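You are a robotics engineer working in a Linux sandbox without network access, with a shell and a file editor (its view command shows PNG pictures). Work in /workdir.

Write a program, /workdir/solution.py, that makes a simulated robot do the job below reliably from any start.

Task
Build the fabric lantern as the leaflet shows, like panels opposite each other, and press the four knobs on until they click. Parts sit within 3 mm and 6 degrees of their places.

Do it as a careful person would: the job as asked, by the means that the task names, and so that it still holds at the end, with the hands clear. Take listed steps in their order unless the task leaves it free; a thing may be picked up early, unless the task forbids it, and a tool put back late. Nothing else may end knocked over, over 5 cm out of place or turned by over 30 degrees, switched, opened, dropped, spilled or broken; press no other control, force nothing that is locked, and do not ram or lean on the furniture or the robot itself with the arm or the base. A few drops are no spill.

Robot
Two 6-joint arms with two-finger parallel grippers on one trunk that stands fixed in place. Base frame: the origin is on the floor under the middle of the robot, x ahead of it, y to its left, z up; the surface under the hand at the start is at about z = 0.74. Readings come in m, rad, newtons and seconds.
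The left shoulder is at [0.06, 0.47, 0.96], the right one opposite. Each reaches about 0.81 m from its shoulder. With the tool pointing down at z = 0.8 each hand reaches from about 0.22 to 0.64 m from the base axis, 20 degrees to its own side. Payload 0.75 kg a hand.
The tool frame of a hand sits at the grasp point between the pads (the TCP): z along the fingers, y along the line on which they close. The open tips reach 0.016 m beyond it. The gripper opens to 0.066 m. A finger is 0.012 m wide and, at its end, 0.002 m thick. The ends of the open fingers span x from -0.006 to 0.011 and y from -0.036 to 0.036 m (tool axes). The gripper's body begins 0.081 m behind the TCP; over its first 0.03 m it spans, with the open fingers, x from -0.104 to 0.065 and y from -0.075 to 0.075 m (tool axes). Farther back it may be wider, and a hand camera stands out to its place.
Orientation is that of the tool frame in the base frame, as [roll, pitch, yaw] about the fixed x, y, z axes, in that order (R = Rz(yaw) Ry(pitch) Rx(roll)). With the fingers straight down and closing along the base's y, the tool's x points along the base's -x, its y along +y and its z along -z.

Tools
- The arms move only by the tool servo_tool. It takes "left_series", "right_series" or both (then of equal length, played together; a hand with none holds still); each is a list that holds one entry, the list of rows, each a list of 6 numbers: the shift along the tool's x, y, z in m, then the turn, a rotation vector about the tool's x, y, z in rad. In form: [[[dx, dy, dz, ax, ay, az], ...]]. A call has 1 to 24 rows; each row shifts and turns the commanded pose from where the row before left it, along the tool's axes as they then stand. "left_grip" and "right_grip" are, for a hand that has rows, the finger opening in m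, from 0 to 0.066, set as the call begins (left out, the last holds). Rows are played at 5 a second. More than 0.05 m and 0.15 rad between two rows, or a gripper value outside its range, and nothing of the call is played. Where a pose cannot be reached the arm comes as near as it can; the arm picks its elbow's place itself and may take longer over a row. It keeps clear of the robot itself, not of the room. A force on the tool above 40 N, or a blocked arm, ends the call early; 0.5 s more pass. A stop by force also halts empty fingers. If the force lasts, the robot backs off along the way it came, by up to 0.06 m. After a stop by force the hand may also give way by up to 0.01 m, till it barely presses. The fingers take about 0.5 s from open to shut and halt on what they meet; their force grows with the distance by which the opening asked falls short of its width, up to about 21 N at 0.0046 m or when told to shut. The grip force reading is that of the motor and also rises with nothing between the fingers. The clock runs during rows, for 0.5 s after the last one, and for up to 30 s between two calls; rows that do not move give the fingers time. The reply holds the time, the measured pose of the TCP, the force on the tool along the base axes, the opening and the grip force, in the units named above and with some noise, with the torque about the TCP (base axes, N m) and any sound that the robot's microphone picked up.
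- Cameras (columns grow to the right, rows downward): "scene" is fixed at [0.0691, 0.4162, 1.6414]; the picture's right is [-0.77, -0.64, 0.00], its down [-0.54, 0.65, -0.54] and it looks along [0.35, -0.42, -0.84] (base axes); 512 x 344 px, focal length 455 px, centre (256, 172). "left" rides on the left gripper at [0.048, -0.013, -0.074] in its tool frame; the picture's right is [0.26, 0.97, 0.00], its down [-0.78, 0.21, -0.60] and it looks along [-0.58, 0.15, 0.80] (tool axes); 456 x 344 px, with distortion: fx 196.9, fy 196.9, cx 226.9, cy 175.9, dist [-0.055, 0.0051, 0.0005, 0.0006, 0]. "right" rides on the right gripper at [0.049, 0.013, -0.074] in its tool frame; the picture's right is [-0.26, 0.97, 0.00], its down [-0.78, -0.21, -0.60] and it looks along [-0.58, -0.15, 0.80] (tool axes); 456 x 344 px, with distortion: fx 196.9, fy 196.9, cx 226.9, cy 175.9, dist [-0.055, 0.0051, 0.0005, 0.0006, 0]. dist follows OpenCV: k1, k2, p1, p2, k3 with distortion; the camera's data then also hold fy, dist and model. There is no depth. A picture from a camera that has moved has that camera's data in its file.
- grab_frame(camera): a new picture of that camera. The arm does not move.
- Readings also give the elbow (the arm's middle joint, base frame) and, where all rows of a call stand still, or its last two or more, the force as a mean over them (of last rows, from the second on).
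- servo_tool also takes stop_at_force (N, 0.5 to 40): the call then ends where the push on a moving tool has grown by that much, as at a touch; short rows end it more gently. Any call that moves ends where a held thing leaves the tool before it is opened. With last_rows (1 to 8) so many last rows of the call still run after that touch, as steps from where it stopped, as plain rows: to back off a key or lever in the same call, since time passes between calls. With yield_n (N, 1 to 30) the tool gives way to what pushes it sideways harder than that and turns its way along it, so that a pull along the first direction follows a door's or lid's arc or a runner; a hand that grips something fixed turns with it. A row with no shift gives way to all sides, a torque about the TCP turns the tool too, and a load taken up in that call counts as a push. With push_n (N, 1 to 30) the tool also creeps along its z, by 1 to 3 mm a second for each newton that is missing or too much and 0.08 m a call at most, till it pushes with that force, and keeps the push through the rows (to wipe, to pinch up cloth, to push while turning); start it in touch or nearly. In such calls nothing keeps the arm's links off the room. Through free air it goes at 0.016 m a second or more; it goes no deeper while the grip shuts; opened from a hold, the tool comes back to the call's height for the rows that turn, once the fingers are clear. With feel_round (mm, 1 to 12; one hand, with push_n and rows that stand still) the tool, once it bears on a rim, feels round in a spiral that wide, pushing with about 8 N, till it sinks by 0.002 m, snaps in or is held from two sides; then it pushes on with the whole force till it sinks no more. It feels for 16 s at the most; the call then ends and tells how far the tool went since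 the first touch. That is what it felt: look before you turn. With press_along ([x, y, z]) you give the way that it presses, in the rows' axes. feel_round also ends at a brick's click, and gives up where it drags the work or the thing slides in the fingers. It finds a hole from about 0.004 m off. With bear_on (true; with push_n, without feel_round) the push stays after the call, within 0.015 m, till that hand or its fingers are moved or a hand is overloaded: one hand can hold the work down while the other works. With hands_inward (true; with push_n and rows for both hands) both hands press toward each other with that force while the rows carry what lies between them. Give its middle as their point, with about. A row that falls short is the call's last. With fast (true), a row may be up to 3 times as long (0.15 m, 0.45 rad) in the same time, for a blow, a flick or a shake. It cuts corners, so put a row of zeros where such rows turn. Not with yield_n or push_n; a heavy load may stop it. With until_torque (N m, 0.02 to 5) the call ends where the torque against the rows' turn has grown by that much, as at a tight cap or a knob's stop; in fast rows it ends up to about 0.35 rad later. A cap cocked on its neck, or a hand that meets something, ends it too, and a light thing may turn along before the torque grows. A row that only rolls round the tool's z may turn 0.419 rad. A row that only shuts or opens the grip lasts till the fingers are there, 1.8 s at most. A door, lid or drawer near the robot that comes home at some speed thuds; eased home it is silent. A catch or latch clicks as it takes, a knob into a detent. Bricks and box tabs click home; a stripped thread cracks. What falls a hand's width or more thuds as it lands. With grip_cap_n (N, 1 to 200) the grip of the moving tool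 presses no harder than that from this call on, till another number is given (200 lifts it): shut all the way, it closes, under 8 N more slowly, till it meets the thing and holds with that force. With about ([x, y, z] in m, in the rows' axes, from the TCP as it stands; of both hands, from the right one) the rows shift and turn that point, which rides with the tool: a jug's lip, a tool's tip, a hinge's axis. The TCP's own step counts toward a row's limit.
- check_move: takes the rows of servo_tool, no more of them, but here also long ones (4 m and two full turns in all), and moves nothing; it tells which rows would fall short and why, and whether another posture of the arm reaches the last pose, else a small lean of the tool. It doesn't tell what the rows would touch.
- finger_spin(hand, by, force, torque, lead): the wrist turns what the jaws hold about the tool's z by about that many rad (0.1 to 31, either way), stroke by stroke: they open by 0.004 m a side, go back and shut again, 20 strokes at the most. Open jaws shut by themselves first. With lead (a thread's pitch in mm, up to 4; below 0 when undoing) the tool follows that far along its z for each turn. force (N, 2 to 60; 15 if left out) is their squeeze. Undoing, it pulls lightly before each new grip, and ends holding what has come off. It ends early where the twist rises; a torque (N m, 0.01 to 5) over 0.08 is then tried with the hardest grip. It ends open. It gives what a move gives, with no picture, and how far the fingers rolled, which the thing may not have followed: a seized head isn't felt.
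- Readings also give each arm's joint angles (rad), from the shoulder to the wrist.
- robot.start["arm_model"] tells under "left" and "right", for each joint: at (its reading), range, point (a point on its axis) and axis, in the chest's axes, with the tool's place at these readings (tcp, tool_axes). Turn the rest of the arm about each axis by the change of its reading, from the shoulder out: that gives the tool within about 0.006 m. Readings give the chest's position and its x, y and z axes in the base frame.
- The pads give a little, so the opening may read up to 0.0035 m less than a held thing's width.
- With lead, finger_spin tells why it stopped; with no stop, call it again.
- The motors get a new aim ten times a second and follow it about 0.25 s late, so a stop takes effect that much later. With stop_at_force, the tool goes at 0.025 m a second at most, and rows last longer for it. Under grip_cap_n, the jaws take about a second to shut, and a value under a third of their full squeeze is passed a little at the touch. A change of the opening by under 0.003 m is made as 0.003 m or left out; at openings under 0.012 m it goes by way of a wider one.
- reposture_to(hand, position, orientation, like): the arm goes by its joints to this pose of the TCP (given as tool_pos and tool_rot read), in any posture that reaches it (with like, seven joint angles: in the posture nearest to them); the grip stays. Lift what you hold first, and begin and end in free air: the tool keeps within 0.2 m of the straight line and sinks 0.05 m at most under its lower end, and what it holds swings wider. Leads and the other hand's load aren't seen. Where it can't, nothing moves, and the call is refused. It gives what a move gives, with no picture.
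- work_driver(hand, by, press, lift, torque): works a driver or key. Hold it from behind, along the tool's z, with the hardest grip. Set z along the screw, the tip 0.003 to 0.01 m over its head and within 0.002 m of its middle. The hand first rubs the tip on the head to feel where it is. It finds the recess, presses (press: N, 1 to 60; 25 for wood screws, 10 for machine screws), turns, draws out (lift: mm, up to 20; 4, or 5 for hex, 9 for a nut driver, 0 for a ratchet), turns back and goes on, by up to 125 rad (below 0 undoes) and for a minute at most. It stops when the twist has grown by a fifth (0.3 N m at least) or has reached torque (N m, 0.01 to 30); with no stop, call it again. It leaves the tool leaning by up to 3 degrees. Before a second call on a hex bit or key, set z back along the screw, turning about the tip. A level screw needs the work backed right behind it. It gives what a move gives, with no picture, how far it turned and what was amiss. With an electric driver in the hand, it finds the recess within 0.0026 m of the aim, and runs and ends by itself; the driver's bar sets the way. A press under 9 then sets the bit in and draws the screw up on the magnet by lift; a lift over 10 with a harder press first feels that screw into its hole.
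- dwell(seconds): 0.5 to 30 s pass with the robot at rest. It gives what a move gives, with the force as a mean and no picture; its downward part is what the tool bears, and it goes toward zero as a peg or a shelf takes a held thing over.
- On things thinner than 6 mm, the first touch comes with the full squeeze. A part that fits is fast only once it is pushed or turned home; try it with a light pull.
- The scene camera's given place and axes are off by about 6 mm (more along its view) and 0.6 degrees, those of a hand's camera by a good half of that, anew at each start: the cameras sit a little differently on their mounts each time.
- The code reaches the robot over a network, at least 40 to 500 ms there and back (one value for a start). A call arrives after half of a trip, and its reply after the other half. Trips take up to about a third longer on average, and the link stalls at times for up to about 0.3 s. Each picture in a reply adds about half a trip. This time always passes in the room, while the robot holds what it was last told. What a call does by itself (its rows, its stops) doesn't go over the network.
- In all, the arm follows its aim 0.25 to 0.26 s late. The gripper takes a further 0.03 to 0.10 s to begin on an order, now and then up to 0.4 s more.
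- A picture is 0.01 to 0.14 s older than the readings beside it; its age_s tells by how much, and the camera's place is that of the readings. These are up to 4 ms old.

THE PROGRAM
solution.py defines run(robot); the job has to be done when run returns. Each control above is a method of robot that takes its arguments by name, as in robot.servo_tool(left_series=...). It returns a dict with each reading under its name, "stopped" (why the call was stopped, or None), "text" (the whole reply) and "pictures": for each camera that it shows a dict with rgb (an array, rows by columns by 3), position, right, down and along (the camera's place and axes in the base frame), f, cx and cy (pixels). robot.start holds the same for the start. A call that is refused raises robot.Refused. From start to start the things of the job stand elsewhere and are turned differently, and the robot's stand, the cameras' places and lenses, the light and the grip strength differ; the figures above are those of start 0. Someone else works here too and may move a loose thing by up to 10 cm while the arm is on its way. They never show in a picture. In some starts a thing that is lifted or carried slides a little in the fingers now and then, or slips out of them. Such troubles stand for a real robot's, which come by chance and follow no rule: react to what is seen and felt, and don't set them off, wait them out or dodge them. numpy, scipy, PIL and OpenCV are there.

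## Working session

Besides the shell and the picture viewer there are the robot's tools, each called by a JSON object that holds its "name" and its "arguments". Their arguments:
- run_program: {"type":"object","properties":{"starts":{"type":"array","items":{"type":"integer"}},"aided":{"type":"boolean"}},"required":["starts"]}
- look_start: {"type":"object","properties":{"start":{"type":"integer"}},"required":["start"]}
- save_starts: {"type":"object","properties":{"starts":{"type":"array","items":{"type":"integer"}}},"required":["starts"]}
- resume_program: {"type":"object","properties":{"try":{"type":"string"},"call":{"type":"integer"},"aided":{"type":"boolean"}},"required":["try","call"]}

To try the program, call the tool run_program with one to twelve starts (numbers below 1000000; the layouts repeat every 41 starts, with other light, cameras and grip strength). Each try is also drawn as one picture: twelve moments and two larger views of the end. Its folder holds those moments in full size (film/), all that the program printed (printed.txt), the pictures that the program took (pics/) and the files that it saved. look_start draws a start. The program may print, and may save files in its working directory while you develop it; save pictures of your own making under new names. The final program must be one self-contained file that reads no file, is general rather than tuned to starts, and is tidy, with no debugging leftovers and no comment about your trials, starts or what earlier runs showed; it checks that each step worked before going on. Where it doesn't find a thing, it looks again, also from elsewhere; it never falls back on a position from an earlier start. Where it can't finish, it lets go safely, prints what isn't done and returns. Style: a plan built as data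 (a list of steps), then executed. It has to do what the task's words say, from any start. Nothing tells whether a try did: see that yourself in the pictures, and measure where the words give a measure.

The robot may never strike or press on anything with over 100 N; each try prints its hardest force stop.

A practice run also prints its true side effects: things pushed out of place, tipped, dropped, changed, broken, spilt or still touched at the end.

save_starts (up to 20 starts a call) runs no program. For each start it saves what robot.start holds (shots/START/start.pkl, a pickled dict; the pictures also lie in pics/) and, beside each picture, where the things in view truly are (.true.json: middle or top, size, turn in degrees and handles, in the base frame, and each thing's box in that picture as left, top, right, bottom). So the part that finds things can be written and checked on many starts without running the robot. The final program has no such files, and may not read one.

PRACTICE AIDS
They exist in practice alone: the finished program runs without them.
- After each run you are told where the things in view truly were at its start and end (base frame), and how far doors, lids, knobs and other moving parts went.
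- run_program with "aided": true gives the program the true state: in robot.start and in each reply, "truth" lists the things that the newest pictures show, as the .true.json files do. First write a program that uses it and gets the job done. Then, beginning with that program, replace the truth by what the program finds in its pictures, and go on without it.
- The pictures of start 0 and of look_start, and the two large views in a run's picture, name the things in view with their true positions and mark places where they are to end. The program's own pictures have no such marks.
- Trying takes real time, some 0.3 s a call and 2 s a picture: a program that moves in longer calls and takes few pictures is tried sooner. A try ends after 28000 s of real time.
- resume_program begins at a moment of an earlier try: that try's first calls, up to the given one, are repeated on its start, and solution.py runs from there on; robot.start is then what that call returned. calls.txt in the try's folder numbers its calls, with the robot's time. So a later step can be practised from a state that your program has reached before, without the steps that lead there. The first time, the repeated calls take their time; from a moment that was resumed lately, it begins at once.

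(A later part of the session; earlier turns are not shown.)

View /workdir/v/a.png

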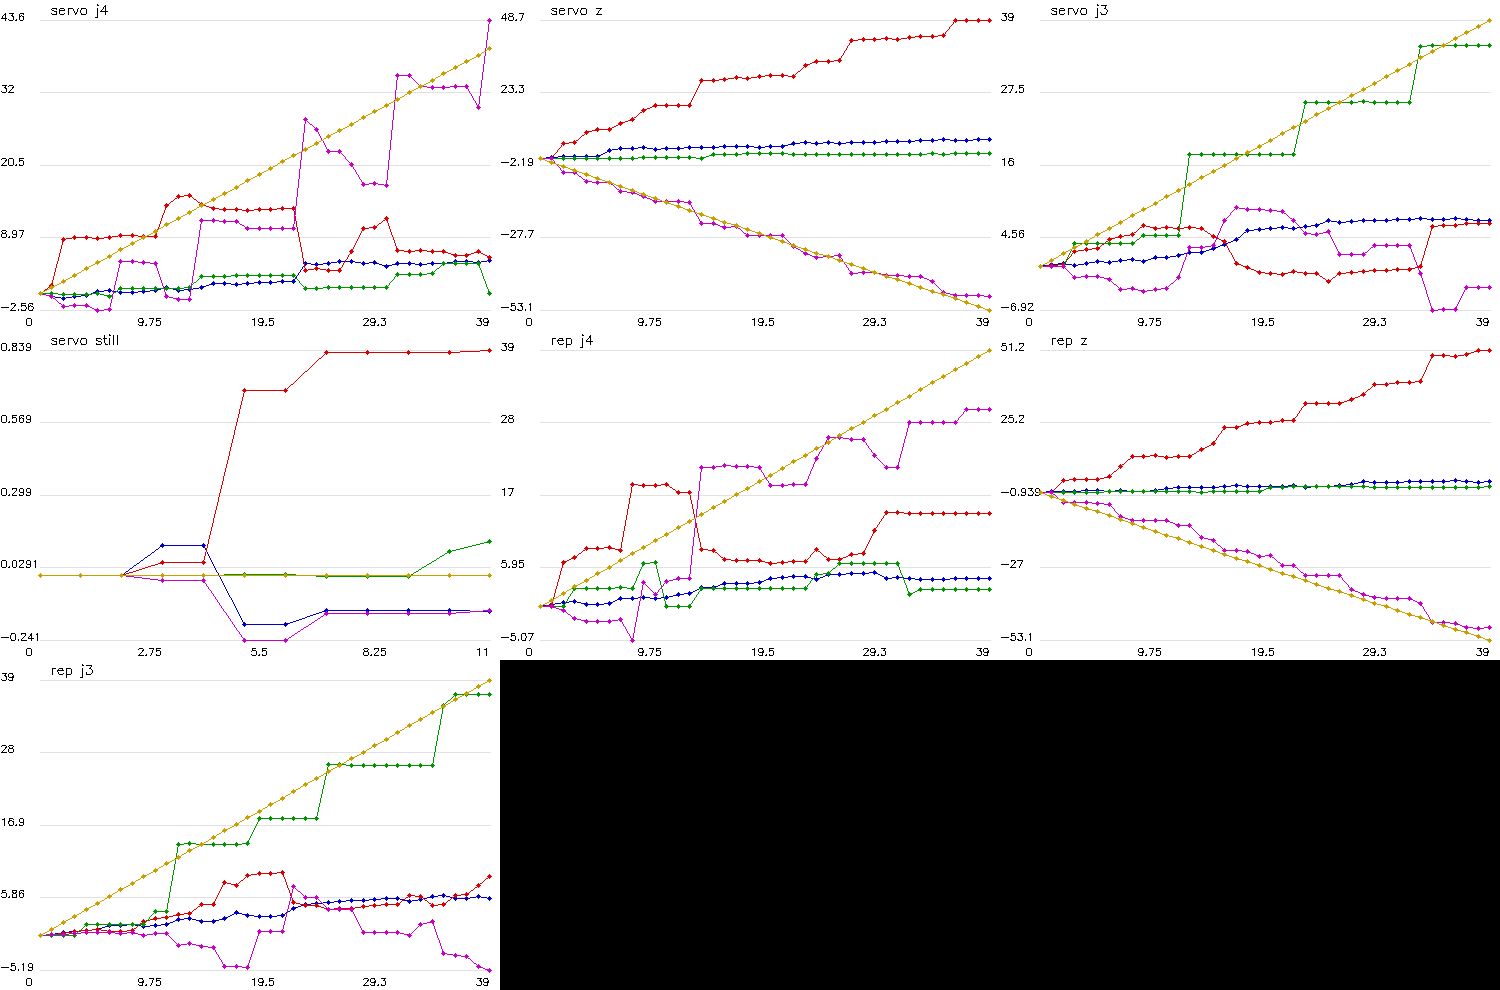

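```bash
cd /workdir && ls && wc -l src/*.py
```

```text
dev
pics
runs
shots
solution.py
src
start0
v
  166 src/a_geometry.py
  150 src/b_shapes.py
  101 src/c_picture.py
  280 src/d_frames.py
   98 src/e_finding.py
  217 src/f_world.py
  296 src/g_arm.py
  160 src/h_planning.py
  424 src/i_builder.py
   47 src/j_plan.py
 1939 total
```

```bash
cd /workdir && cat src/a_geometry.py src/g_arm.py
```

```text
"""Builds the fabric lantern with two soft arms and their hand cameras.

Every picture is matched against solid models of the parts. One Kalman filter holds the poses of the
parts together with the errors of the arms and cameras, so looking at the work also calibrates the robot.
The job itself is the list PLAN at the end of this file. Shapes are given in mm, all else in m and rad.
"""
import functools
import itertools
from collections import namedtuple

import cv2
import numpy as np
from numpy.linalg import norm
from scipy.optimize import linear_sum_assignment
from scipy.sparse.csgraph import dijkstra
from scipy.spatial import ConvexHull
from scipy.spatial.distance import cdist
from scipy.spatial.transform import Rotation

MM = 0.001
TABLE = 0.74
QUARTER = np.pi / 2
DOWN = np.array([0, 0, -1.0])
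RANDOM = np.random.default_rng(0)


class Trouble(Exception):
    """An action did not work out; the step may be tried again."""


# ---------------------------------------------------------------------------------------------- geometry

def pose(shift=(0, 0, 0), turn=(0, 0, 0)):
    """A 4 x 4 pose from a shift and a rotation vector."""
    T = np.eye(4)
    T[:3, :3] = cv2.Rodrigues(np.array(turn, float))[0]
    T[:3, 3] = shift
    return T


def turn_x(angle):
    return pose(turn=(angle, 0, 0))


def turn_y(angle):
    return pose(turn=(0, angle, 0))


def turn_z(angle):
    return pose(turn=(0, 0, angle))


def up(height):
    return pose((0, 0, height))


def nudge(twist):
    return pose(twist[:3], twist[3:])


def twist_of(T):
    """The inverse of nudge."""
    if np.trace(T) > 3.9999:
        turn = np.array([T[2, 1] - T[1, 2], T[0, 2] - T[2, 0], T[1, 0] - T[0, 1]]) / 2
    else:
        turn = cv2.Rodrigues(T[:3, :3])[0].ravel()
    return np.concatenate([T[:3, 3], turn])


def inv(T):
    U = np.eye(4)
    U[:3, :3] = T[:3, :3].T
    U[:3, 3] = -T[:3, 3] @ T[:3, :3]
    return U


def apply(T, points):
    return np.asarray(points) @ T[:3, :3].T + T[:3, 3]


def adjoint(T):
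    """Carries a twist from the frame T into the frame that T is given in."""
    x, y, z = T[:3, 3]
    A = np.zeros((6, 6))
    A[:3, :3] = A[3:, 3:] = T[:3, :3]
    A[:3, 3:] = np.array([[0, -z, y], [z, 0, -x], [-y, x, 0]]) @ T[:3, :3]
    return A


def unit(v):
    return v / np.maximum(norm(v, axis=-1, keepdims=True), 1e-12)


def between(A, B, share):
    return A @ nudge(share * twist_of(inv(A) @ B))


def heading(T):
    return np.arctan2(T[1, 0] - T[0, 1], T[0, 0] + T[1, 1])


def tilt(T):
    return np.arccos(np.clip(T[2, 2], -1, 1))


def on_table(x, y, yaw=0.0):
    return pose((x, y, TABLE), (0, 0, yaw))


# -------------------------------------------------------------------------------------------- kinematics

UPPER_ARM, FOREARM, HAND, ELBOW_BEND = 0.30586, 0.3, 0.1998, 0.19598
JOINT_LOW = np.array([-1.2, -1.2, 0.6, -1.9, 0.2, -2.95])
JOINT_HIGH = np.array([1.7, 1.18, 2.6, 1.9, 2.13, 2.95])
TOOL_DOWN = turn_y(np.pi)


def shoulder(side):
    """side is +1 for the left arm and -1 for the right."""
    return np.array([0.06, 0.47 * side, 0.96])


def arm_frames(side, q, stretch=(0, 0)):
    """The poses of the forearm (at the elbow) and of the tool."""
    upper = pose(shoulder(side), (0, 0, -side * q[0])) @ turn_y(q[1] + ELBOW_BEND)
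    fore = upper @ pose((0, 0, UPPER_ARM + stretch[0]), (0, q[2] - ELBOW_BEND, 0))
    wrist = fore @ pose((0, 0, FOREARM + stretch[1]), (0, 0, -side * q[3])) @ turn_y(q[4])
    return fore, wrist @ pose((0, 0, HAND), (0, 0, -side * q[5]))


def forward(side, q):
    return arm_frames(side, q)[1]


def inverse(side, T, stretch=(0, 0)):
    """The joint angles for a tool pose; the elbow is straight where the pose is too far away."""
    upper, fore = UPPER_ARM + stretch[0], FOREARM + stretch[1]
    wrist = T[:3, 3] - HAND * T[:3, 2] - shoulder(side)
    span = np.clip(norm(wrist), 0.05, upper + fore - 1e-6)
    swing = np.arctan2(wrist[1], wrist[0])
    lean = np.arccos(unit(wrist)[2]) - np.arccos((upper**2 + span**2 - fore**2) / (2 * upper * span))
    bend = np.arccos((span**2 - upper**2 - fore**2) / (2 * upper * fore))
    M = turn_y(-lean - bend) @ turn_z(-swing) @ T
    return np.array([-side * swing, lean - ELBOW_BEND, bend + ELBOW_BEND, -side * np.arctan2(M[1, 2], M[0, 2]),
                     tilt(M), -side * np.arctan2(M[2, 1], -M[2, 0])])


def within_limits(q):
    return np.all(q > JOINT_LOW) and np.all(q < JOINT_HIGH)


def derivative(function, x):
    """The twists, in its own frame, by which the pose function(x) moves with each entry of x."""
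    back = inv(function(x))
    return np.array([twist_of(back @ function(x + step)) for step in 1e-6 * np.eye(len(x))]).T * 1e6


def gravity_load(side, q):
    """Roughly the torque of the arm's own weight on each joint."""
    pitch = q[1] + q[2]
    hand = 0.7 * (np.sin(pitch) * np.cos(q[4]) + np.cos(pitch) * np.sin(q[4]) * np.cos(q[3]))
    elbow = 3.3 * np.sin(pitch) + hand
    roll = -0.7 * np.sin(pitch) * np.sin(q[4]) * np.sin(q[3])
    wrist = 0.7 * (np.cos(pitch) * np.sin(q[4]) + np.sin(pitch) * np.cos(q[4]) * np.cos(q[3]))
    return np.array([0, 6.0 * np.sin(q[1] + ELBOW_BEND) + elbow, elbow, roll, wrist, 0])


# -------------------------------------------------------------------------------------------------- arms

WANDER = spread(0.35, 0.35, 0.0015, 0.0015)
LEVERS = np.array([0.6, 0.6, 0.45, 0.3, 0.3, 0.11])
STIFFNESS = np.array([45, 250, 227, 45, 120, 18])
# By how much a command leads a falling and a rising joint, and how that grows with the joint's load.
LEAD = 1e-3 * np.array([[-5, 0, 0, -2.6, -2, -4.3], [5, 0, 0, 2, 0.4, 6.3]])
LEAD_BY_LOAD = 1e-3 * np.array([[0, -4.4, -5.3, -18, -13, 0], [0, -1.1, -1.15, -18, -13, 0]])
LEAST_STROKE = 1e-3 * np.array([5, 5, 7, 3, 3, 8])
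MARGIN = 0.015
STILL = [0.0] * 6


class Linkage(Frame):
    """An arm's joints. Its state: the offsets of the joints and of the mount, flex under load, link lengths."""

    def __init__(self, world, side):
        deviation = [*[0.02] * 3, *[0.045] * 3, *spread(5, 5, 0.008, 0), 0, 0.0015, 0.003, 0.02, 0.02, 0, 1.5 * MM, 1.5 * MM]
        super().__init__(world, None, np.eye(4), deviation)
        self.side, self.q, self.errors, self.slopes = side, np.zeros(6), np.zeros(len(deviation)), None

    def mount(self, errors):
        return pose(shoulder(self.side)) @ nudge(errors[6:12]) @ pose(-shoulder(self.side))

    def offsets(self, q, errors):
        return errors[:6] + errors[12:18] * gravity_load(self.side, q)

    def frames(self, q, errors):
        return self.mount(errors) @ arm_frames(self.side, q + self.offsets(q, errors), errors[18:])

    def solve(self, T):
        q = inverse(self.side, inv(self.mount(self.errors)) @ T, self.errors[18:])
        return q - self.offsets(q - self.errors[:6], self.errors)

    def move(self, q):
        self.q, self.slopes = q, None
        self.correct(0)

    def correct(self, change):
        self.errors += change
        self.local = self.frames(self.q, self.errors)[1]

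    def own_motion(self):
        if self.slopes is None:
            self.slopes = derivative(lambda errors: self.frames(self.q, errors)[1], self.errors)
        return self.slopes


class Arm:
    """One arm. Joint angles q are as the motors read them; poses are where the hand truly is."""

    def __init__(self, robot, world, name):
        self.robot, self.world, self.name, self.side = robot, world, name, 1 if name == "left" else -1
        self.links = Linkage(world, self.side)
        self.flange = Frame(world, self.links, np.eye(4), spread(1, 1.5, 0.004, 0))
        self.hand = Frame(world, self.flange, np.eye(4), WANDER)
        self.read(robot.start)
        self.mount = inv(self.reading) @ self.camera_reading(robot.start["pictures"][name])
        self.camera = Frame(world, self.hand, self.mount, spread(3, 4, 0.005, 0.005))
        self.picture, self.finger_looks = None, 0
        self.command, self.way, self.extra_lead = None, np.zeros(6), np.zeros((2, 6))
        self.held, self.held_opening, self.clicks = None, 0, 0
        self.parking = inverse(self.side, pose((0.29, 0.45 * self.side, 1.08)) @ TOOL_DOWN)
        world.arms.append(self)

    @property
    def other(self):
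        return next(arm for arm in self.world.arms if arm is not self)

    @property
    def q(self):
        return self.links.q

    def solve(self, T):
        return self.links.solve(T @ inv(self.flange.local @ self.hand.local))

    def bodies(self, q=None, opening=None):
        """Fingers, gripper and forearm."""
        fore, tool = self.links.frames(self.q if q is None else q, self.links.errors)
        hand = tool @ self.flange.local @ self.hand.local
        fingers = finger_hull(round((self.opening if opening is None else opening) / MM))
        return [Body(fingers, hand), Body(GRIPPER_BODY, hand), Body(FOREARM_SHAPE, fore)]

    # Sensing

    @staticmethod
    def camera_reading(data):
        axes = np.array([data["right"], data["down"], data["along"]]).T
        return pose(data["position"], Rotation.from_matrix(axes).as_rotvec())

    def read(self, reply):
        """Merges the readings of the joints with those of the tool."""
        turn = Rotation.from_euler("xyz", reply[self.name + "_tool_rot"]).as_rotvec()
        q = np.delete(reply[self.name + "_joint angles"], 2)
        weights = np.repeat([3.5, 0.35], 3)
        J = weights[:, None] * derivative(functools.partial(forward, self.side), q)
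        miss = weights * twist_of(inv(forward(self.side, q)) @ pose(reply[self.name + "_tool_pos"], turn))
        self.arrive(q + np.linalg.solve(J.T @ J + np.eye(6), J.T @ miss))
        self.reading, self.opening = forward(self.side, self.q), reply[self.name + "_opening"]

    def arrive(self, q):
        """Takes over joint angles. What the arm's model does not explain is forgotten as the arm moves on."""
        keep = 0.97 * np.exp(-norm(q - self.q) / 0.5)
        self.links.move(q)
        self.hand.local = nudge(keep * twist_of(self.hand.local))
        self.world.fade(self.hand, keep)
        self.hand.loosen(WANDER * np.sqrt(1 - keep**2), self.hand.pose @ up(-0.1))

    def see(self, data):
        self.arrive(inverse(self.side, self.camera_reading(data) @ inv(self.mount)))
        self.picture = Picture(data, self.picture.table_colour if self.picture else (135, 152, 130))
        self.world.observe(self, self.picture)

    def look(self):
        self.see(self.call("grab_frame", camera=self.name)["pictures"][self.name])

    # Moving

    def lead(self, q, way):
        """How far the command must lead the joints to move them the given way: +1, -1, or 0 to stay."""
        falling, rising = LEAD + LEAD_BY_LOAD * gravity_load(self.side, q) + self.extra_lead
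        return falling + (rising - falling) * (way + 1) / 2

    def rows_to(self, command, pace=1.0):
        """The rows that take the command to the given one along a straight line of the joints."""
        for parts in itertools.count(1):
            poses = [forward(self.side, q) for q in np.linspace(self.command, command, parts + 1)]
            rows = np.array([twist_of(inv(A) @ B) for A, B in zip(poses, poses[1:])])
            if max(norm(rows[:, :3], axis=1).max() / 0.048, norm(rows[:, 3:], axis=1).max() / 0.145) < pace:
                self.command = command
                return rows.tolist()

    def call(self, control, **arguments):
        try:
            return getattr(self.robot, control)(**arguments)
        except self.robot.Refused as refusal:
            raise Trouble(f"{control} was refused: {refusal}") from refusal

    def send(self, rows, **options):
        for first in range(0, len(rows), 24):
            reply = self.call("servo_tool", **{self.name + "_series": [rows[first:first + 24]]}, **options)
            for arm in self.world.arms:
                arm.read(reply)
            self.clicks += "snap" in reply["text"] or "click" in reply["text"]
            cut_short = reply["stopped"] or "out of reach" in reply["text"]
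            if cut_short:
                self.take_command()
            if self.held and self.opening < self.held_opening / 2:
                self.drop()
            if cut_short:
                raise Trouble(f"the {self.name} arm was stopped: {reply['stopped'] or 'out of reach'}")

    def drop(self):
        thing, self.held = self.held, None
        self.world.forget(thing)
        raise Trouble(f"the {thing.kind.name} slipped out of the fingers")

    def take_command(self):
        """Sets the commanded pose outright, since rows only shift it."""
        self.command = self.q + self.lead(self.q, 0)
        T = forward(self.side, self.command)
        self.read(self.call("reposture_to", hand=self.name, position=T[:3, 3].tolist(),
                            orientation=Rotation.from_matrix(T[:3, :3]).as_euler("xyz").tolist(),
                            like=np.insert(self.command, 2, 0).tolist()))

    def drive(self, corners, pace, learning, exact=False):
        """Moves the joints through the corners, taking up their friction first wherever they turn round.

        The share `learning` of what they miss the goal by is added to their leads. After an exact move,
        the lead is taken off the joints that bear no weight, since they would creep on.
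        """
        rows, start = [], self.q
        for goal in corners:
            before, self.way = self.way, np.where(abs(goal - start) > 0.002, np.sign(goal - start), self.way)
            if np.any(self.way != before) or (rows and pace > 0.5):
                rows += self.rows_to(start + self.lead(start, self.way))
            rows += self.rows_to(goal + self.lead(goal, self.way), pace)
            start = goal
        way = self.way
        if exact:
            self.way = way * [0, 1, 1, 1, 1, 0]
            rows += [STILL] * 2 + self.rows_to(start + self.lead(start, self.way))
        self.send(rows + [STILL])
        self.extra_lead += learning * (start - self.q).clip(-0.012, 0.012) * [way < 0, way > 0]

    def line_to(self, T, point):
        """The corners that take the hand to T and a point that rides on it along a straight line."""
        start, goal = self.hand.pose @ point, T @ point
        parts = 1 + int(norm(goal[:3, 3] - start[:3, 3]) / 0.022)
        corners = [self.solve(between(start, goal, (k + 1) / parts) @ inv(point)) for k in range(parts)]
        if np.any(abs(np.diff([self.q, *corners], axis=0)) > 0.7):
            raise Trouble("the way leads out of the arm's reach")
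        return corners

    def aim(self, T, point=GRIP_POINT, touching=False):
        corners = self.line_to(T, point)
        self.drive(corners, 0.08 if touching and len(corners) == 1 else 0.25, 0 if touching else 0.25)

    def settle(self, T, point, along, tolerance):
        """Comes to T by a short stroke along a direction, repeated until the point ends near enough to its line."""
        goal = self.solve(T)
        stroke = goal - self.solve(pose(-0.01 * along) @ T)
        stroke = np.copysign(np.maximum(abs(stroke), LEAST_STROKE), stroke)
        for learning in (0.6, 0.5, 0.4, 0.3):
            run_up = self.line_to(pose(-0.01 * along) @ T, point)[:-1]
            self.drive([*run_up, *(goal - share * stroke for share in (1, 0.6, 0.3, 0))], 0.25, learning, exact=True)
            miss = ((self.hand.pose - T) @ point)[:3, 3]
            if norm(np.cross(miss, along)) < tolerance and abs(miss @ along) < 2 * MM:
                return

    def push(self, T, force):
        """Presses down with the force; the hand is to stay at T."""
        q = self.solve(T)
        torque = -force * self.reading[2, :3] @ derivative(lambda q: forward(self.side, q) @ GRIP_POINT, q)[:3]
        self.way = np.clip(torque / STIFFNESS / 0.01, -1, 1)
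        self.send(self.rows_to(q + self.lead(q, self.way) + torque / STIFFNESS, 0.15) + [STILL])

    def grip(self, opening):
        self.send([STILL], **{self.name + "_grip": float(opening)})

    # Finding a way

    def spare(self, room, q, enough, opening=None):
        """The room left around fingers, gripper, forearm and load, beyond what their shapes may be off."""
        bodies = self.bodies(q, opening)
        if self.held and opening is None:
            bodies.append(Body(self.held.kind, bodies[0].pose @ self.held.local))
        return [room.clearance(body, enough + off) - off for body, off in zip(bodies, np.array([2, 7, 10, 2]) * MM)]

    def room(self):
        """Where things are still to be found, the arm stays above their height."""
        missing = [0.19 if kind in RIDERS else 0.06 for kind in (POST_RACK, PANEL_RACK, TOP, CANDLE)
                   if not self.world.all(kind)]
        return Room(self.world, self.world.bodies(self.hand) + self.other.bodies(), TABLE + max(missing, default=0))

    def posture_above(self, q):
        """A random posture near q, with the hand either drawn up and back or swung up by the shoulder."""
        if RANDOM.random() < 0.3:
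            shift = RANDOM.normal([0, 0, 0.05], 0.025)
            return inverse(self.side, pose(shift) @ forward(self.side, q) @ up(RANDOM.uniform(-0.06, 0)))
        return q + RANDOM.uniform(0.1, 1) * RANDOM.normal([0, -0.5, 0.15, 0, 0, 0], [0.2, 0.2, 0.3, 0.1, 0.25, 0.2])

    def route(self, goal, margin):
        """The corners of a way to the goal that keeps the margin, except near a tight end; or None."""
        room, ends = self.room(), np.array([self.q, goal])
        at_ends = np.array([self.spare(room, q, 2 * margin) for q in ends]) - 2 * MM

        @functools.lru_cache(maxsize=None)
        def is_free(a, b):
            gone, length = 0, abs(nodes[b] - nodes[a]) @ LEVERS
            while gone < length:
                q = nodes[a] + (nodes[b] - nodes[a]) * gone / length
                needed = (at_ends.T + 5 * margin * abs(ends - q) @ LEVERS).min(1, initial=margin)
                spare = (self.spare(room, q, 0.05) - needed).min()
                if spare < 0:
                    return False
                gone += spare + 0.8 * margin
            return True

        nodes = list(ends)
        for count in (0, 40, 80, 120):
            for end in RANDOM.choice(ends, count):
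                q = self.posture_above(end)
                if within_limits(q) and min(self.spare(room, q, 2 * margin)) > margin:
                    nodes.append(q)
            lengths = cdist(nodes * LEVERS, nodes * LEVERS) + 0.1
            while (after := dijkstra(lengths, indices=1, return_predecessors=True)[1])[0] >= 0:
                path = [0]
                while path[-1] != 1:
                    path.append(after[path[-1]])
                blocked = next((edge for edge in zip(path, path[1:]) if not is_free(*sorted(edge))), None)
                if blocked is None:
                    return [nodes[number] for number in path[1:]]
                lengths[blocked] = lengths[blocked[::-1]] = np.inf
        return None

    def travel(self, goal):
        corners = self.route(goal, MARGIN)
        if corners is None and not self.other.held and goal is not self.parking:
            self.other.park()
        corners = corners or self.route(goal, 0.7 * MARGIN) or self.route(goal, 0.25 * MARGIN)
        if corners is None:
            raise Trouble(f"the {self.name} arm has no free way")
        self.drive(corners, 0.8 if self.held else 1.0, 0.2)
        if np.sort(abs(self.q - goal))[-2] > 0.04:
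            self.take_command()
            self.drive([goal], 0.25, 0)

    def park(self):
        if abs(self.q - self.parking).max() > 0.05:
            self.travel(self.parking)

    def make_way_for(self, bodies):
        if any(gap(own, body, 0.06) < 0.06 for own in self.bodies() for body in bodies):
            self.park()
```

```bash
cd /workdir && cat dev/e9.py dev/e10.py dev/aim4.py
```

```text
import pickle,sys
def read(o,h,side):
    q=np.delete(o[h+'_joint angles'],2);T=pose(o[h+'_tool_pos'],Rotation.from_euler('xyz',o[h+'_tool_rot']).as_rotvec())
    J=derivative(lambda x:forward(side,x),q);w=1/np.repeat([.0002,.002],3)
    return q+np.linalg.lstsq(np.vstack([J*w[:,None],np.eye(6)/.0007]),np.r_[twist_of(inv(forward(side,q))@T)*w,np.zeros(6)],rcond=None)[0]
def run(r):
    sys.stdout=open('log.txt','w');np.set_printoptions(suppress=True,linewidth=200,precision=1)
    rng=np.random.default_rng(1);h='right';sd=-1
    def rep(qq,like=True):
        T=forward(sd,qq);k=dict(like=np.insert(qq,2,0).tolist()) if like else {}
        return r.reposture_to(hand=h,position=T[:3,3].tolist(),orientation=Rotation.from_matrix(T[:3,:3]).as_euler('xyz').tolist(),**k)
    T=pose(shoulder(sd)*[1,1,0],(0,0,-.1))@pose((.6,0,.97))@turn_y(-.3)@TOOL_DOWN
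    q0=inverse(sd,T);foot=lambda q:(forward(sd,q)@inv(T)@up(-.135)@T)[:3,3]
    rep(q0)
    for mode in('same','j4','down10','down4','nolike'):
        X=[]
        for i in range(10):
            c=q0.copy()
            if mode=='j4': c[4]+=.015*(-1)**i+rng.normal()*.003
            if mode[0] in 'dn':
                c=inverse(sd,pose(rng.normal(0,.001,3))@T);s=np.array([6,6,20,4,-25,8])*1e-3*(1 if mode!='down4' else .4)
                rep(c-s-np.array([10,26,14,5,-4,10])*1e-3,mode!='nolike')
            o=rep(c,mode!='nolike');qn=read(o,h,sd);X.append(np.r_[(qn-c),foot(qn)-foot(c)]*1e3)
            print(mode,X[-1],o['t'],o['stopped'],(read(r.dwell(seconds=1),h,sd)-qn)*1e3)
        print('==',mode,np.mean(X,0),np.std(X,0))
    print(o['text'])
    sys.stdout.flush()
import pickle,sys
def read(o,h,side):
    q=np.delete(o[h+'_joint angles'],2);T=pose(o[h+'_tool_pos'],Rotation.from_euler('xyz',o[h+'_tool_rot']).as_rotvec())
    J=derivative(lambda x:forward(side,x),q);w=1/np.repeat([.0002,.002],3)
    return q+np.linalg.lstsq(np.vstack([J*w[:,None],np.eye(6)/.0007]),np.r_[twist_of(inv(forward(side,q))@T)*w,np.zeros(6)],rcond=None)[0]
def run(r):
    sys.stdout=open('log.txt','w');np.set_printoptions(suppress=True,linewidth=200,precision=1)
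    rng=np.random.default_rng(1);h='right';sd=-1
    def rep(qq,like=True):
        T=forward(sd,qq);k=dict(like=np.insert(qq,2,0).tolist()) if like else {}
        return r.reposture_to(hand=h,position=T[:3,3].tolist(),orientation=Rotation.from_matrix(T[:3,:3]).as_euler('xyz').tolist(),**k)
    T=pose(shoulder(sd)*[1,1,0],(0,0,-.1))@pose((.6,0,.97))@turn_y(-.3)@TOOL_DOWN
    q0=inverse(sd,T);foot=lambda q:(forward(sd,q)@inv(T)@up(-.135)@T)[:3,3]
    cmd=[None];D=[]
    def play(qq,n=1):
        row=twist_of(inv(cmd[0])@forward(sd,qq)).round(4);cmd[0]=cmd[0]@nudge(row)
        return r.servo_tool(right_series=[[row.tolist()]+[[0.]*6]*n])
    for how in('servo','rep'):
      for mode in('j4','z','j3','still'):
        if how=='rep' and mode=='still': continue
        if mode!='still': rep(q0-np.array([0,30,30,10,-20 if mode=='z' else 20,0])*1e-3);rep(q0);cmd[0]=T
        for i in range(40 if mode!='still' else 12):
            if mode=='j4': c=q0+np.eye(6)[4]*i*1e-3
            if mode=='j3': c=q0+np.eye(6)[3]*i*1e-3
            if mode=='z': c=inverse(sd,up(-.0004*i)@T)
            o=play(c) if how=='servo' else rep(c)
            D.append((how,mode,(c-q0)*1e3,(read(o,h,sd)-q0)*1e3,o))
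    pickle.dump(D,open('d.pkl','wb'))
exec(open('/workdir/src/a_geometry.py').read())
import pickle,sys,glob
np.set_printoptions(suppress=True,precision=2,linewidth=200)
P=lambda o,h:pose(o[h+'_tool_pos'],Rotation.from_euler('xyz',o[h+'_tool_rot']).as_rotvec())
S=[];O=[]
for d in glob.glob('runs/022_*'):
    rec,M=pickle.load(open(d+'/rec2.pkl','rb'));last=rec[0][2]
    for n,k,o in rec[1:]:
        if n=='grab_frame':continue
        for h in('left','right'):
            t=twist_of(inv(P(last,h))@P(o,h))*1e3;dq=np.delete(np.subtract(o[h+'_joint angles'],last[h+'_joint angles']),2)*1e3
            if k.get(h+'_grip',0)>.01 and last[h+'_grasp_force']<2: S.append([*t,*dq])
            elif n=='servo_tool' and h+'_series' not in k: O.append([*t,*dq])
        last=o
print('still',len(S),np.std(S,0));print('idle',np.std(O,0))
for run,lo in (('022_start8',960),('022_start11',200),('022_start9',480)):
    rec,M=pickle.load(open(f'runs/{run}/rec2.pkl','rb'));print([(n,r[1]['hand']) for n,r in enumerate(rec) if r[0]=='reposture_to'])
    Q={m[8]:m for m in M if m[7]=='post' and m[-1]>=.3 and m[8]>lo and m[0]==1}
    def tiny(r,a,b): return r*(norm(r[:3])>a or norm(r[3:])>b)
    for name,f in dict(none=lambda r:r,r44=lambda r:r.round(4),r43=lambda r:np.r_[r[:3].round(4),r[3:].round(3)],r33=lambda r:r.round(3),r55=lambda r:r.round(5),t=lambda r:tiny(r,5e-4,5e-3),tr=lambda r:np.r_[r[:3],r[3:]*(norm(r[3:])>1e-3)]).items():
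        X=[]
        for n,(c,k,o) in enumerate(rec):
            if c=='reposture_to' and k['hand']=='left': T=pose(k['position'],Rotation.from_euler('xyz',k['orientation']).as_rotvec())
            for r in k.get('left_series',[[]])[0]: T=T@nudge(f(np.array(r)))
            if n in Q: X.append(twist_of(inv(T)@forward(1,Q[n][4]))*1e3)
        print(run,name,np.std(X,0),np.diff(X,axis=0).std(0))
```

```bash
cd /workdir && cat src/h_planning.py src/j_plan.py
```

```text
# ---------------------------------------------------------------------------------------------- planning

STANDOFF, LIFT = 0.042, 0.03
Handling = namedtuple("Handling", "width opening entry hover grasps")
Carry = namedtuple("Carry", "cost thing arm grasp goal")
View = namedtuple("View", "value arm q")


class Goal(namedtuple("Goal", "cost local host", defaults=[None])):
    """A place for a thing: in a host's frame, or in the robot's where there is none."""

    @property
    def pose(self):
        return self.host.pose @ self.local if self.host else self.local


def grasps(height, yaws, leans, rolls=(0,), out=0):
    """Hand poses in a thing's frame, each with a cost for its slant. Angles are in degrees here."""
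    return [((lean / 25) ** 2 + (roll / 25) ** 2,
             turn_z(np.radians(yaw)) @ pose((0, out * MM, height * MM)) @ turn_x(np.radians(roll))
             @ turn_y(-np.radians(lean)) @ TOOL_DOWN @ inv(GRIP_POINT))
            for yaw, lean, roll in itertools.product(range(0, 360, 360 // yaws), leans, rolls)]


# In mm: the width between the fingers, their opening around it, and the heights above its seat
# at which the part begins to enter and at which it is clear of everything.
HANDLING = {
    BASE: Handling(45, 60, 0, 0, [grasp for out in (-45.5, 45.5)
                                  for grasp in grasps(22, 4, range(-24, 25, 8), range(-18, 19, 9), out)]),
    CUP: Handling(44, 62, 6, 20, grasps(14, 18, range(-30, 41, 10))),
    CANDLE: Handling(36, 56, 17, 31, grasps(30, 18, range(-30, 51, 10))),
    POST: Handling(18, 34, 16, 30, [(cost + extra, T) for height, extra in ((130, 1.5), (105, 0))
                                    for cost, T in grasps(height, 4, range(-45, 81, 5))]),
    RED_PANEL: Handling(5, 24, 140, 173, grasps(130, 2, range(-35, 36, 5))),
    TOP: Handling(10, 34, 19, 33, grasps(44, 2, range(-24, 25, 6), range(-30, 31, 6))),
    KNOB: Handling(21.6, 40, 6.5, 20.5, grasps(9.5, 18, range(-32, 41, 8))),
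}
HANDLING[CREAM_PANEL] = HANDLING[RED_PANEL]
PRESSING = Handling(0, 0, 0, 0, grasps(20.4, 18, range(-18, 19, 6), range(-12, 13, 12)))


def turnings(kind, T):
    """The poses in which a thing looks the same as at T."""
    count = kind.folds or 18
    return [T @ turn_z(2 * np.pi * k / count) for k in range(count)]


def stations(T, rise):
    """The hand's poses around a grasp at T: backed off along the fingers, and raised with the thing."""
    return [T, up(rise) @ T, T @ up(-STANDOFF), T @ up(-STANDOFF / 2), up(rise / 2) @ T]


def strain(q):
    """A cost for postures in which the arm is hard to steer."""
    if not within_limits(q):
        return np.inf
    return 2 * (max(0.95 - q[2], 0) / 0.35) ** 2 + (q[3] / 0.7) ** 2 + (max(0.6 - q[4], 0) / 0.3) ** 2 + (q[5] / 2.5) ** 2


def by_pose(function):
    """Remembers the results of function(arm, T, rise)."""
    known = {}

    def remembered(arm, T, rise):
        key = arm, rise, (T.round(5) + 0.0).tobytes()
        if key not in known:
            known[key] = function(arm, T, rise)
        return known[key]
    return remembered


def plan_carry(world, thing, goals, hover, slid=False, whim=0.0, handling=None, start=None):
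    """The cheapest way for one arm to bring the thing from where it is, or from start, to one of the goals; or None.

    With whim, chance has a say and less room will do, so that a second attempt differs from the first.
    """
    handling, room, lift = handling or HANDLING[thing.kind], Room(world, world.bodies(thing)), 0 if slid else LIFT

    @by_pose
    def awkward(arm, T, rise):
        cost = strain(arm.solve(T))
        return cost if cost == np.inf else max(cost, *(strain(arm.solve(S)) for S in stations(T, rise)[1:3]))

    @by_pose
    def crowded(arm, T, rise):
        spare = np.full(3, MARGIN)
        for S in stations(T, rise):
            spare = np.minimum(spare, arm.spare(room, arm.solve(S), MARGIN, handling.opening * MM))
            if spare.min() < -1.5 * whim * MM:
                return np.inf
        return 3 * ((1 - spare / MARGIN) ** 2).sum()

    start, options = thing.pose if start is None else start, []
    for arm, (cost, grasp) in itertools.product(world.arms, handling.grasps):
        cost += awkward(arm, start @ grasp, lift) + whim * RANDOM.random()
        if cost < np.inf:
            options += [Carry(cost + goal.cost + awkward(arm, goal.pose @ grasp, hover), thing, arm, grasp, goal)
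                        for goal in goals]
    best = Carry(np.inf, *[None] * 4)
    for option in sorted(options, key=lambda carry: carry.cost):
        cost, arm, grasp, goal = option.cost, option.arm, option.grasp, option.goal.pose
        if cost >= best.cost:
            break
        for share in (0, 1, 0.5, 0.25, 0.75) if slid else (0, 1):
            if cost < best.cost:
                cost += crowded(arm, (between(start, goal, share) if share < 1 else goal) @ grasp, hover if share else lift)
        if cost < best.cost:
            best = option._replace(cost=cost)
    return best if best.arm else None


def next_spot(guess, misses):
    """The likeliest place of a hole near the guess, given the places at which it was missed; in mm."""
    spots = guess + list(itertools.product(np.linspace(-4, 4, 33), repeat=2))
    odds = np.exp(-((spots - guess) ** 2).sum(1) / 4)
    for miss in misses:
        odds *= 1 - 0.7 * np.exp(-((spots - miss) ** 2).sum(1) / 1.5)
    return spots[odds.argmax()]


def plan_view(world, arms, points, worth, distances, bodies=None):
    """The arm and posture that show most of the points; worth(eye) rates each point from a camera's place.

    The bodies stand for the other arm where that is going to move.
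    """
    others = {arm: world.bodies(arm.other.hand) + (bodies or arm.other.bodies()) for arm in arms}
    rooms = {arm: Room(world, others[arm], arm.room().floor) for arm in arms}

    def better(best, arm, q):
        if strain(q) > 9:
            return best
        fingers = arm.bodies(q)[0]
        camera = fingers.pose @ arm.camera.local
        values = worth(camera[:3, 3]) / (1 + 0.15 * np.sqrt(abs(q - arm.q) @ LEVERS))
        if values.sum() <= best.value or fingers.pose[0, 3] > 0.57 or camera[0, 3] < 0.15:
            return best
        pixels, shows = in_view(arm.picture, camera, [fingers, *others[arm]], points)
        value = values @ (shows * (0.6 + 0.4 * arm.picture.shows(pixels, 40)))
        return View(value, arm, q) if value > best.value and min(arm.spare(rooms[arm], q, 0.03)) > 0.025 else best

    best, wanted = View(0, None, None), worth(None)
    for arm in arms:
        best = better(best, arm, arm.q) if bodies else best
        for target in RANDOM.choice(points, 600 if bodies else 150, p=wanted / wanted.sum()):
            best = better(best, arm, view_of(arm, target, RANDOM.uniform(*distances)))
    for _ in range(150 if bodies else 40):
        if best.arm:
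            best = better(best, best.arm, best.q + RANDOM.normal(0, 0.025, 6) / LEVERS)
    return best.arm, best.q


def view_of(arm, target, distance):
    """A random posture in which the arm's camera faces the target."""
    outward = target - shoulder(arm.side)
    yaw = np.arctan2(outward[1], outward[0])
    turn = turn_z(yaw + RANDOM.normal(0, 0.6)) @ turn_y(RANDOM.uniform(-1.7, 0.1)) @ TOOL_DOWN
    sight = unit(np.array([RANDOM.normal(0, 0.2), RANDOM.normal(-0.15, 0.2), 1]))
    return arm.solve(pose(target) @ turn @ turn_z(RANDOM.normal(0, 0.7)) @ pose(-apply(arm.camera.local, distance * sight)))


# -------------------------------------------------------------------------------------------------- plan

Step = namedtuple("Step", "text action arguments", defaults=[()])
POST_TOP = BASE_TOP + POST_LENGTH
POST_SEATS = [Seat(POST, (-SOCKET, -SOCKET, BASE_TOP), turns) for turns in (1, 2, 0, 3)]
KNOB_SEATS = [Seat(KNOB, (-SOCKET, -SOCKET, POST_TOP + PLATE + KNOB_TRAVEL), turns) for turns in range(4)]
PLAN = [
    Step("find all parts", Builder.survey),
    Step("lay the base between the arms", Builder.bring_base),
    Step("set the cup into the base", Builder.fit, [Seat(CUP, (0, 0, 18))]),
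    Step("set the candle into the cup", Builder.fit, [Seat(CANDLE, (0, 0, 21))]),
    Step("clear the space around the base", Builder.clear_work_space),
    *(Step(f"stand post {number} in its socket", Builder.fit, [seat]) for number, seat in enumerate(POST_SEATS, 1)),
    *(Step(f"slide {kind.name} {number} into the grooves", Builder.fit, [Seat(kind, (0, -SOCKET, BASE_TOP), side)])
      for kind, sides in ((RED_PANEL, (1, 3)), (CREAM_PANEL, (0, 2))) for number, side in enumerate(sides, 1)),
    Step("lay the top frame on the pins", Builder.fit, [Seat(TOP, (0, 0, POST_TOP), 1)]),
    *(Step(text.format(number), action, [seat]) for number, seat in enumerate(KNOB_SEATS, 1)
      for text, action in (("set knob {} on its pin", Builder.fit), ("press knob {} until it clicks", Builder.press))),
    Step("take the hands away", Builder.withdraw),
]
ATTEMPTS = 4


def carry_out(builder, step):
    """Tries a step until it works; returns the last trouble if it never does."""
    for attempt in range(ATTEMPTS):
        builder.whim = attempt
        try:
            builder.recover()
            step.action(builder, *step.arguments)
            return None
        except Trouble as trouble:
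            last = trouble
            print(f"{step.text}: {trouble}")
    return last


def run(robot):
    builder = Builder(robot)
    for number, step in enumerate(PLAN):
        if carry_out(builder, step):
            carry_out(builder, PLAN[-1])
            print("Not done: " + "; ".join(left.text for left in PLAN[number:-1]))
            return
    print("The lantern is built.")
```

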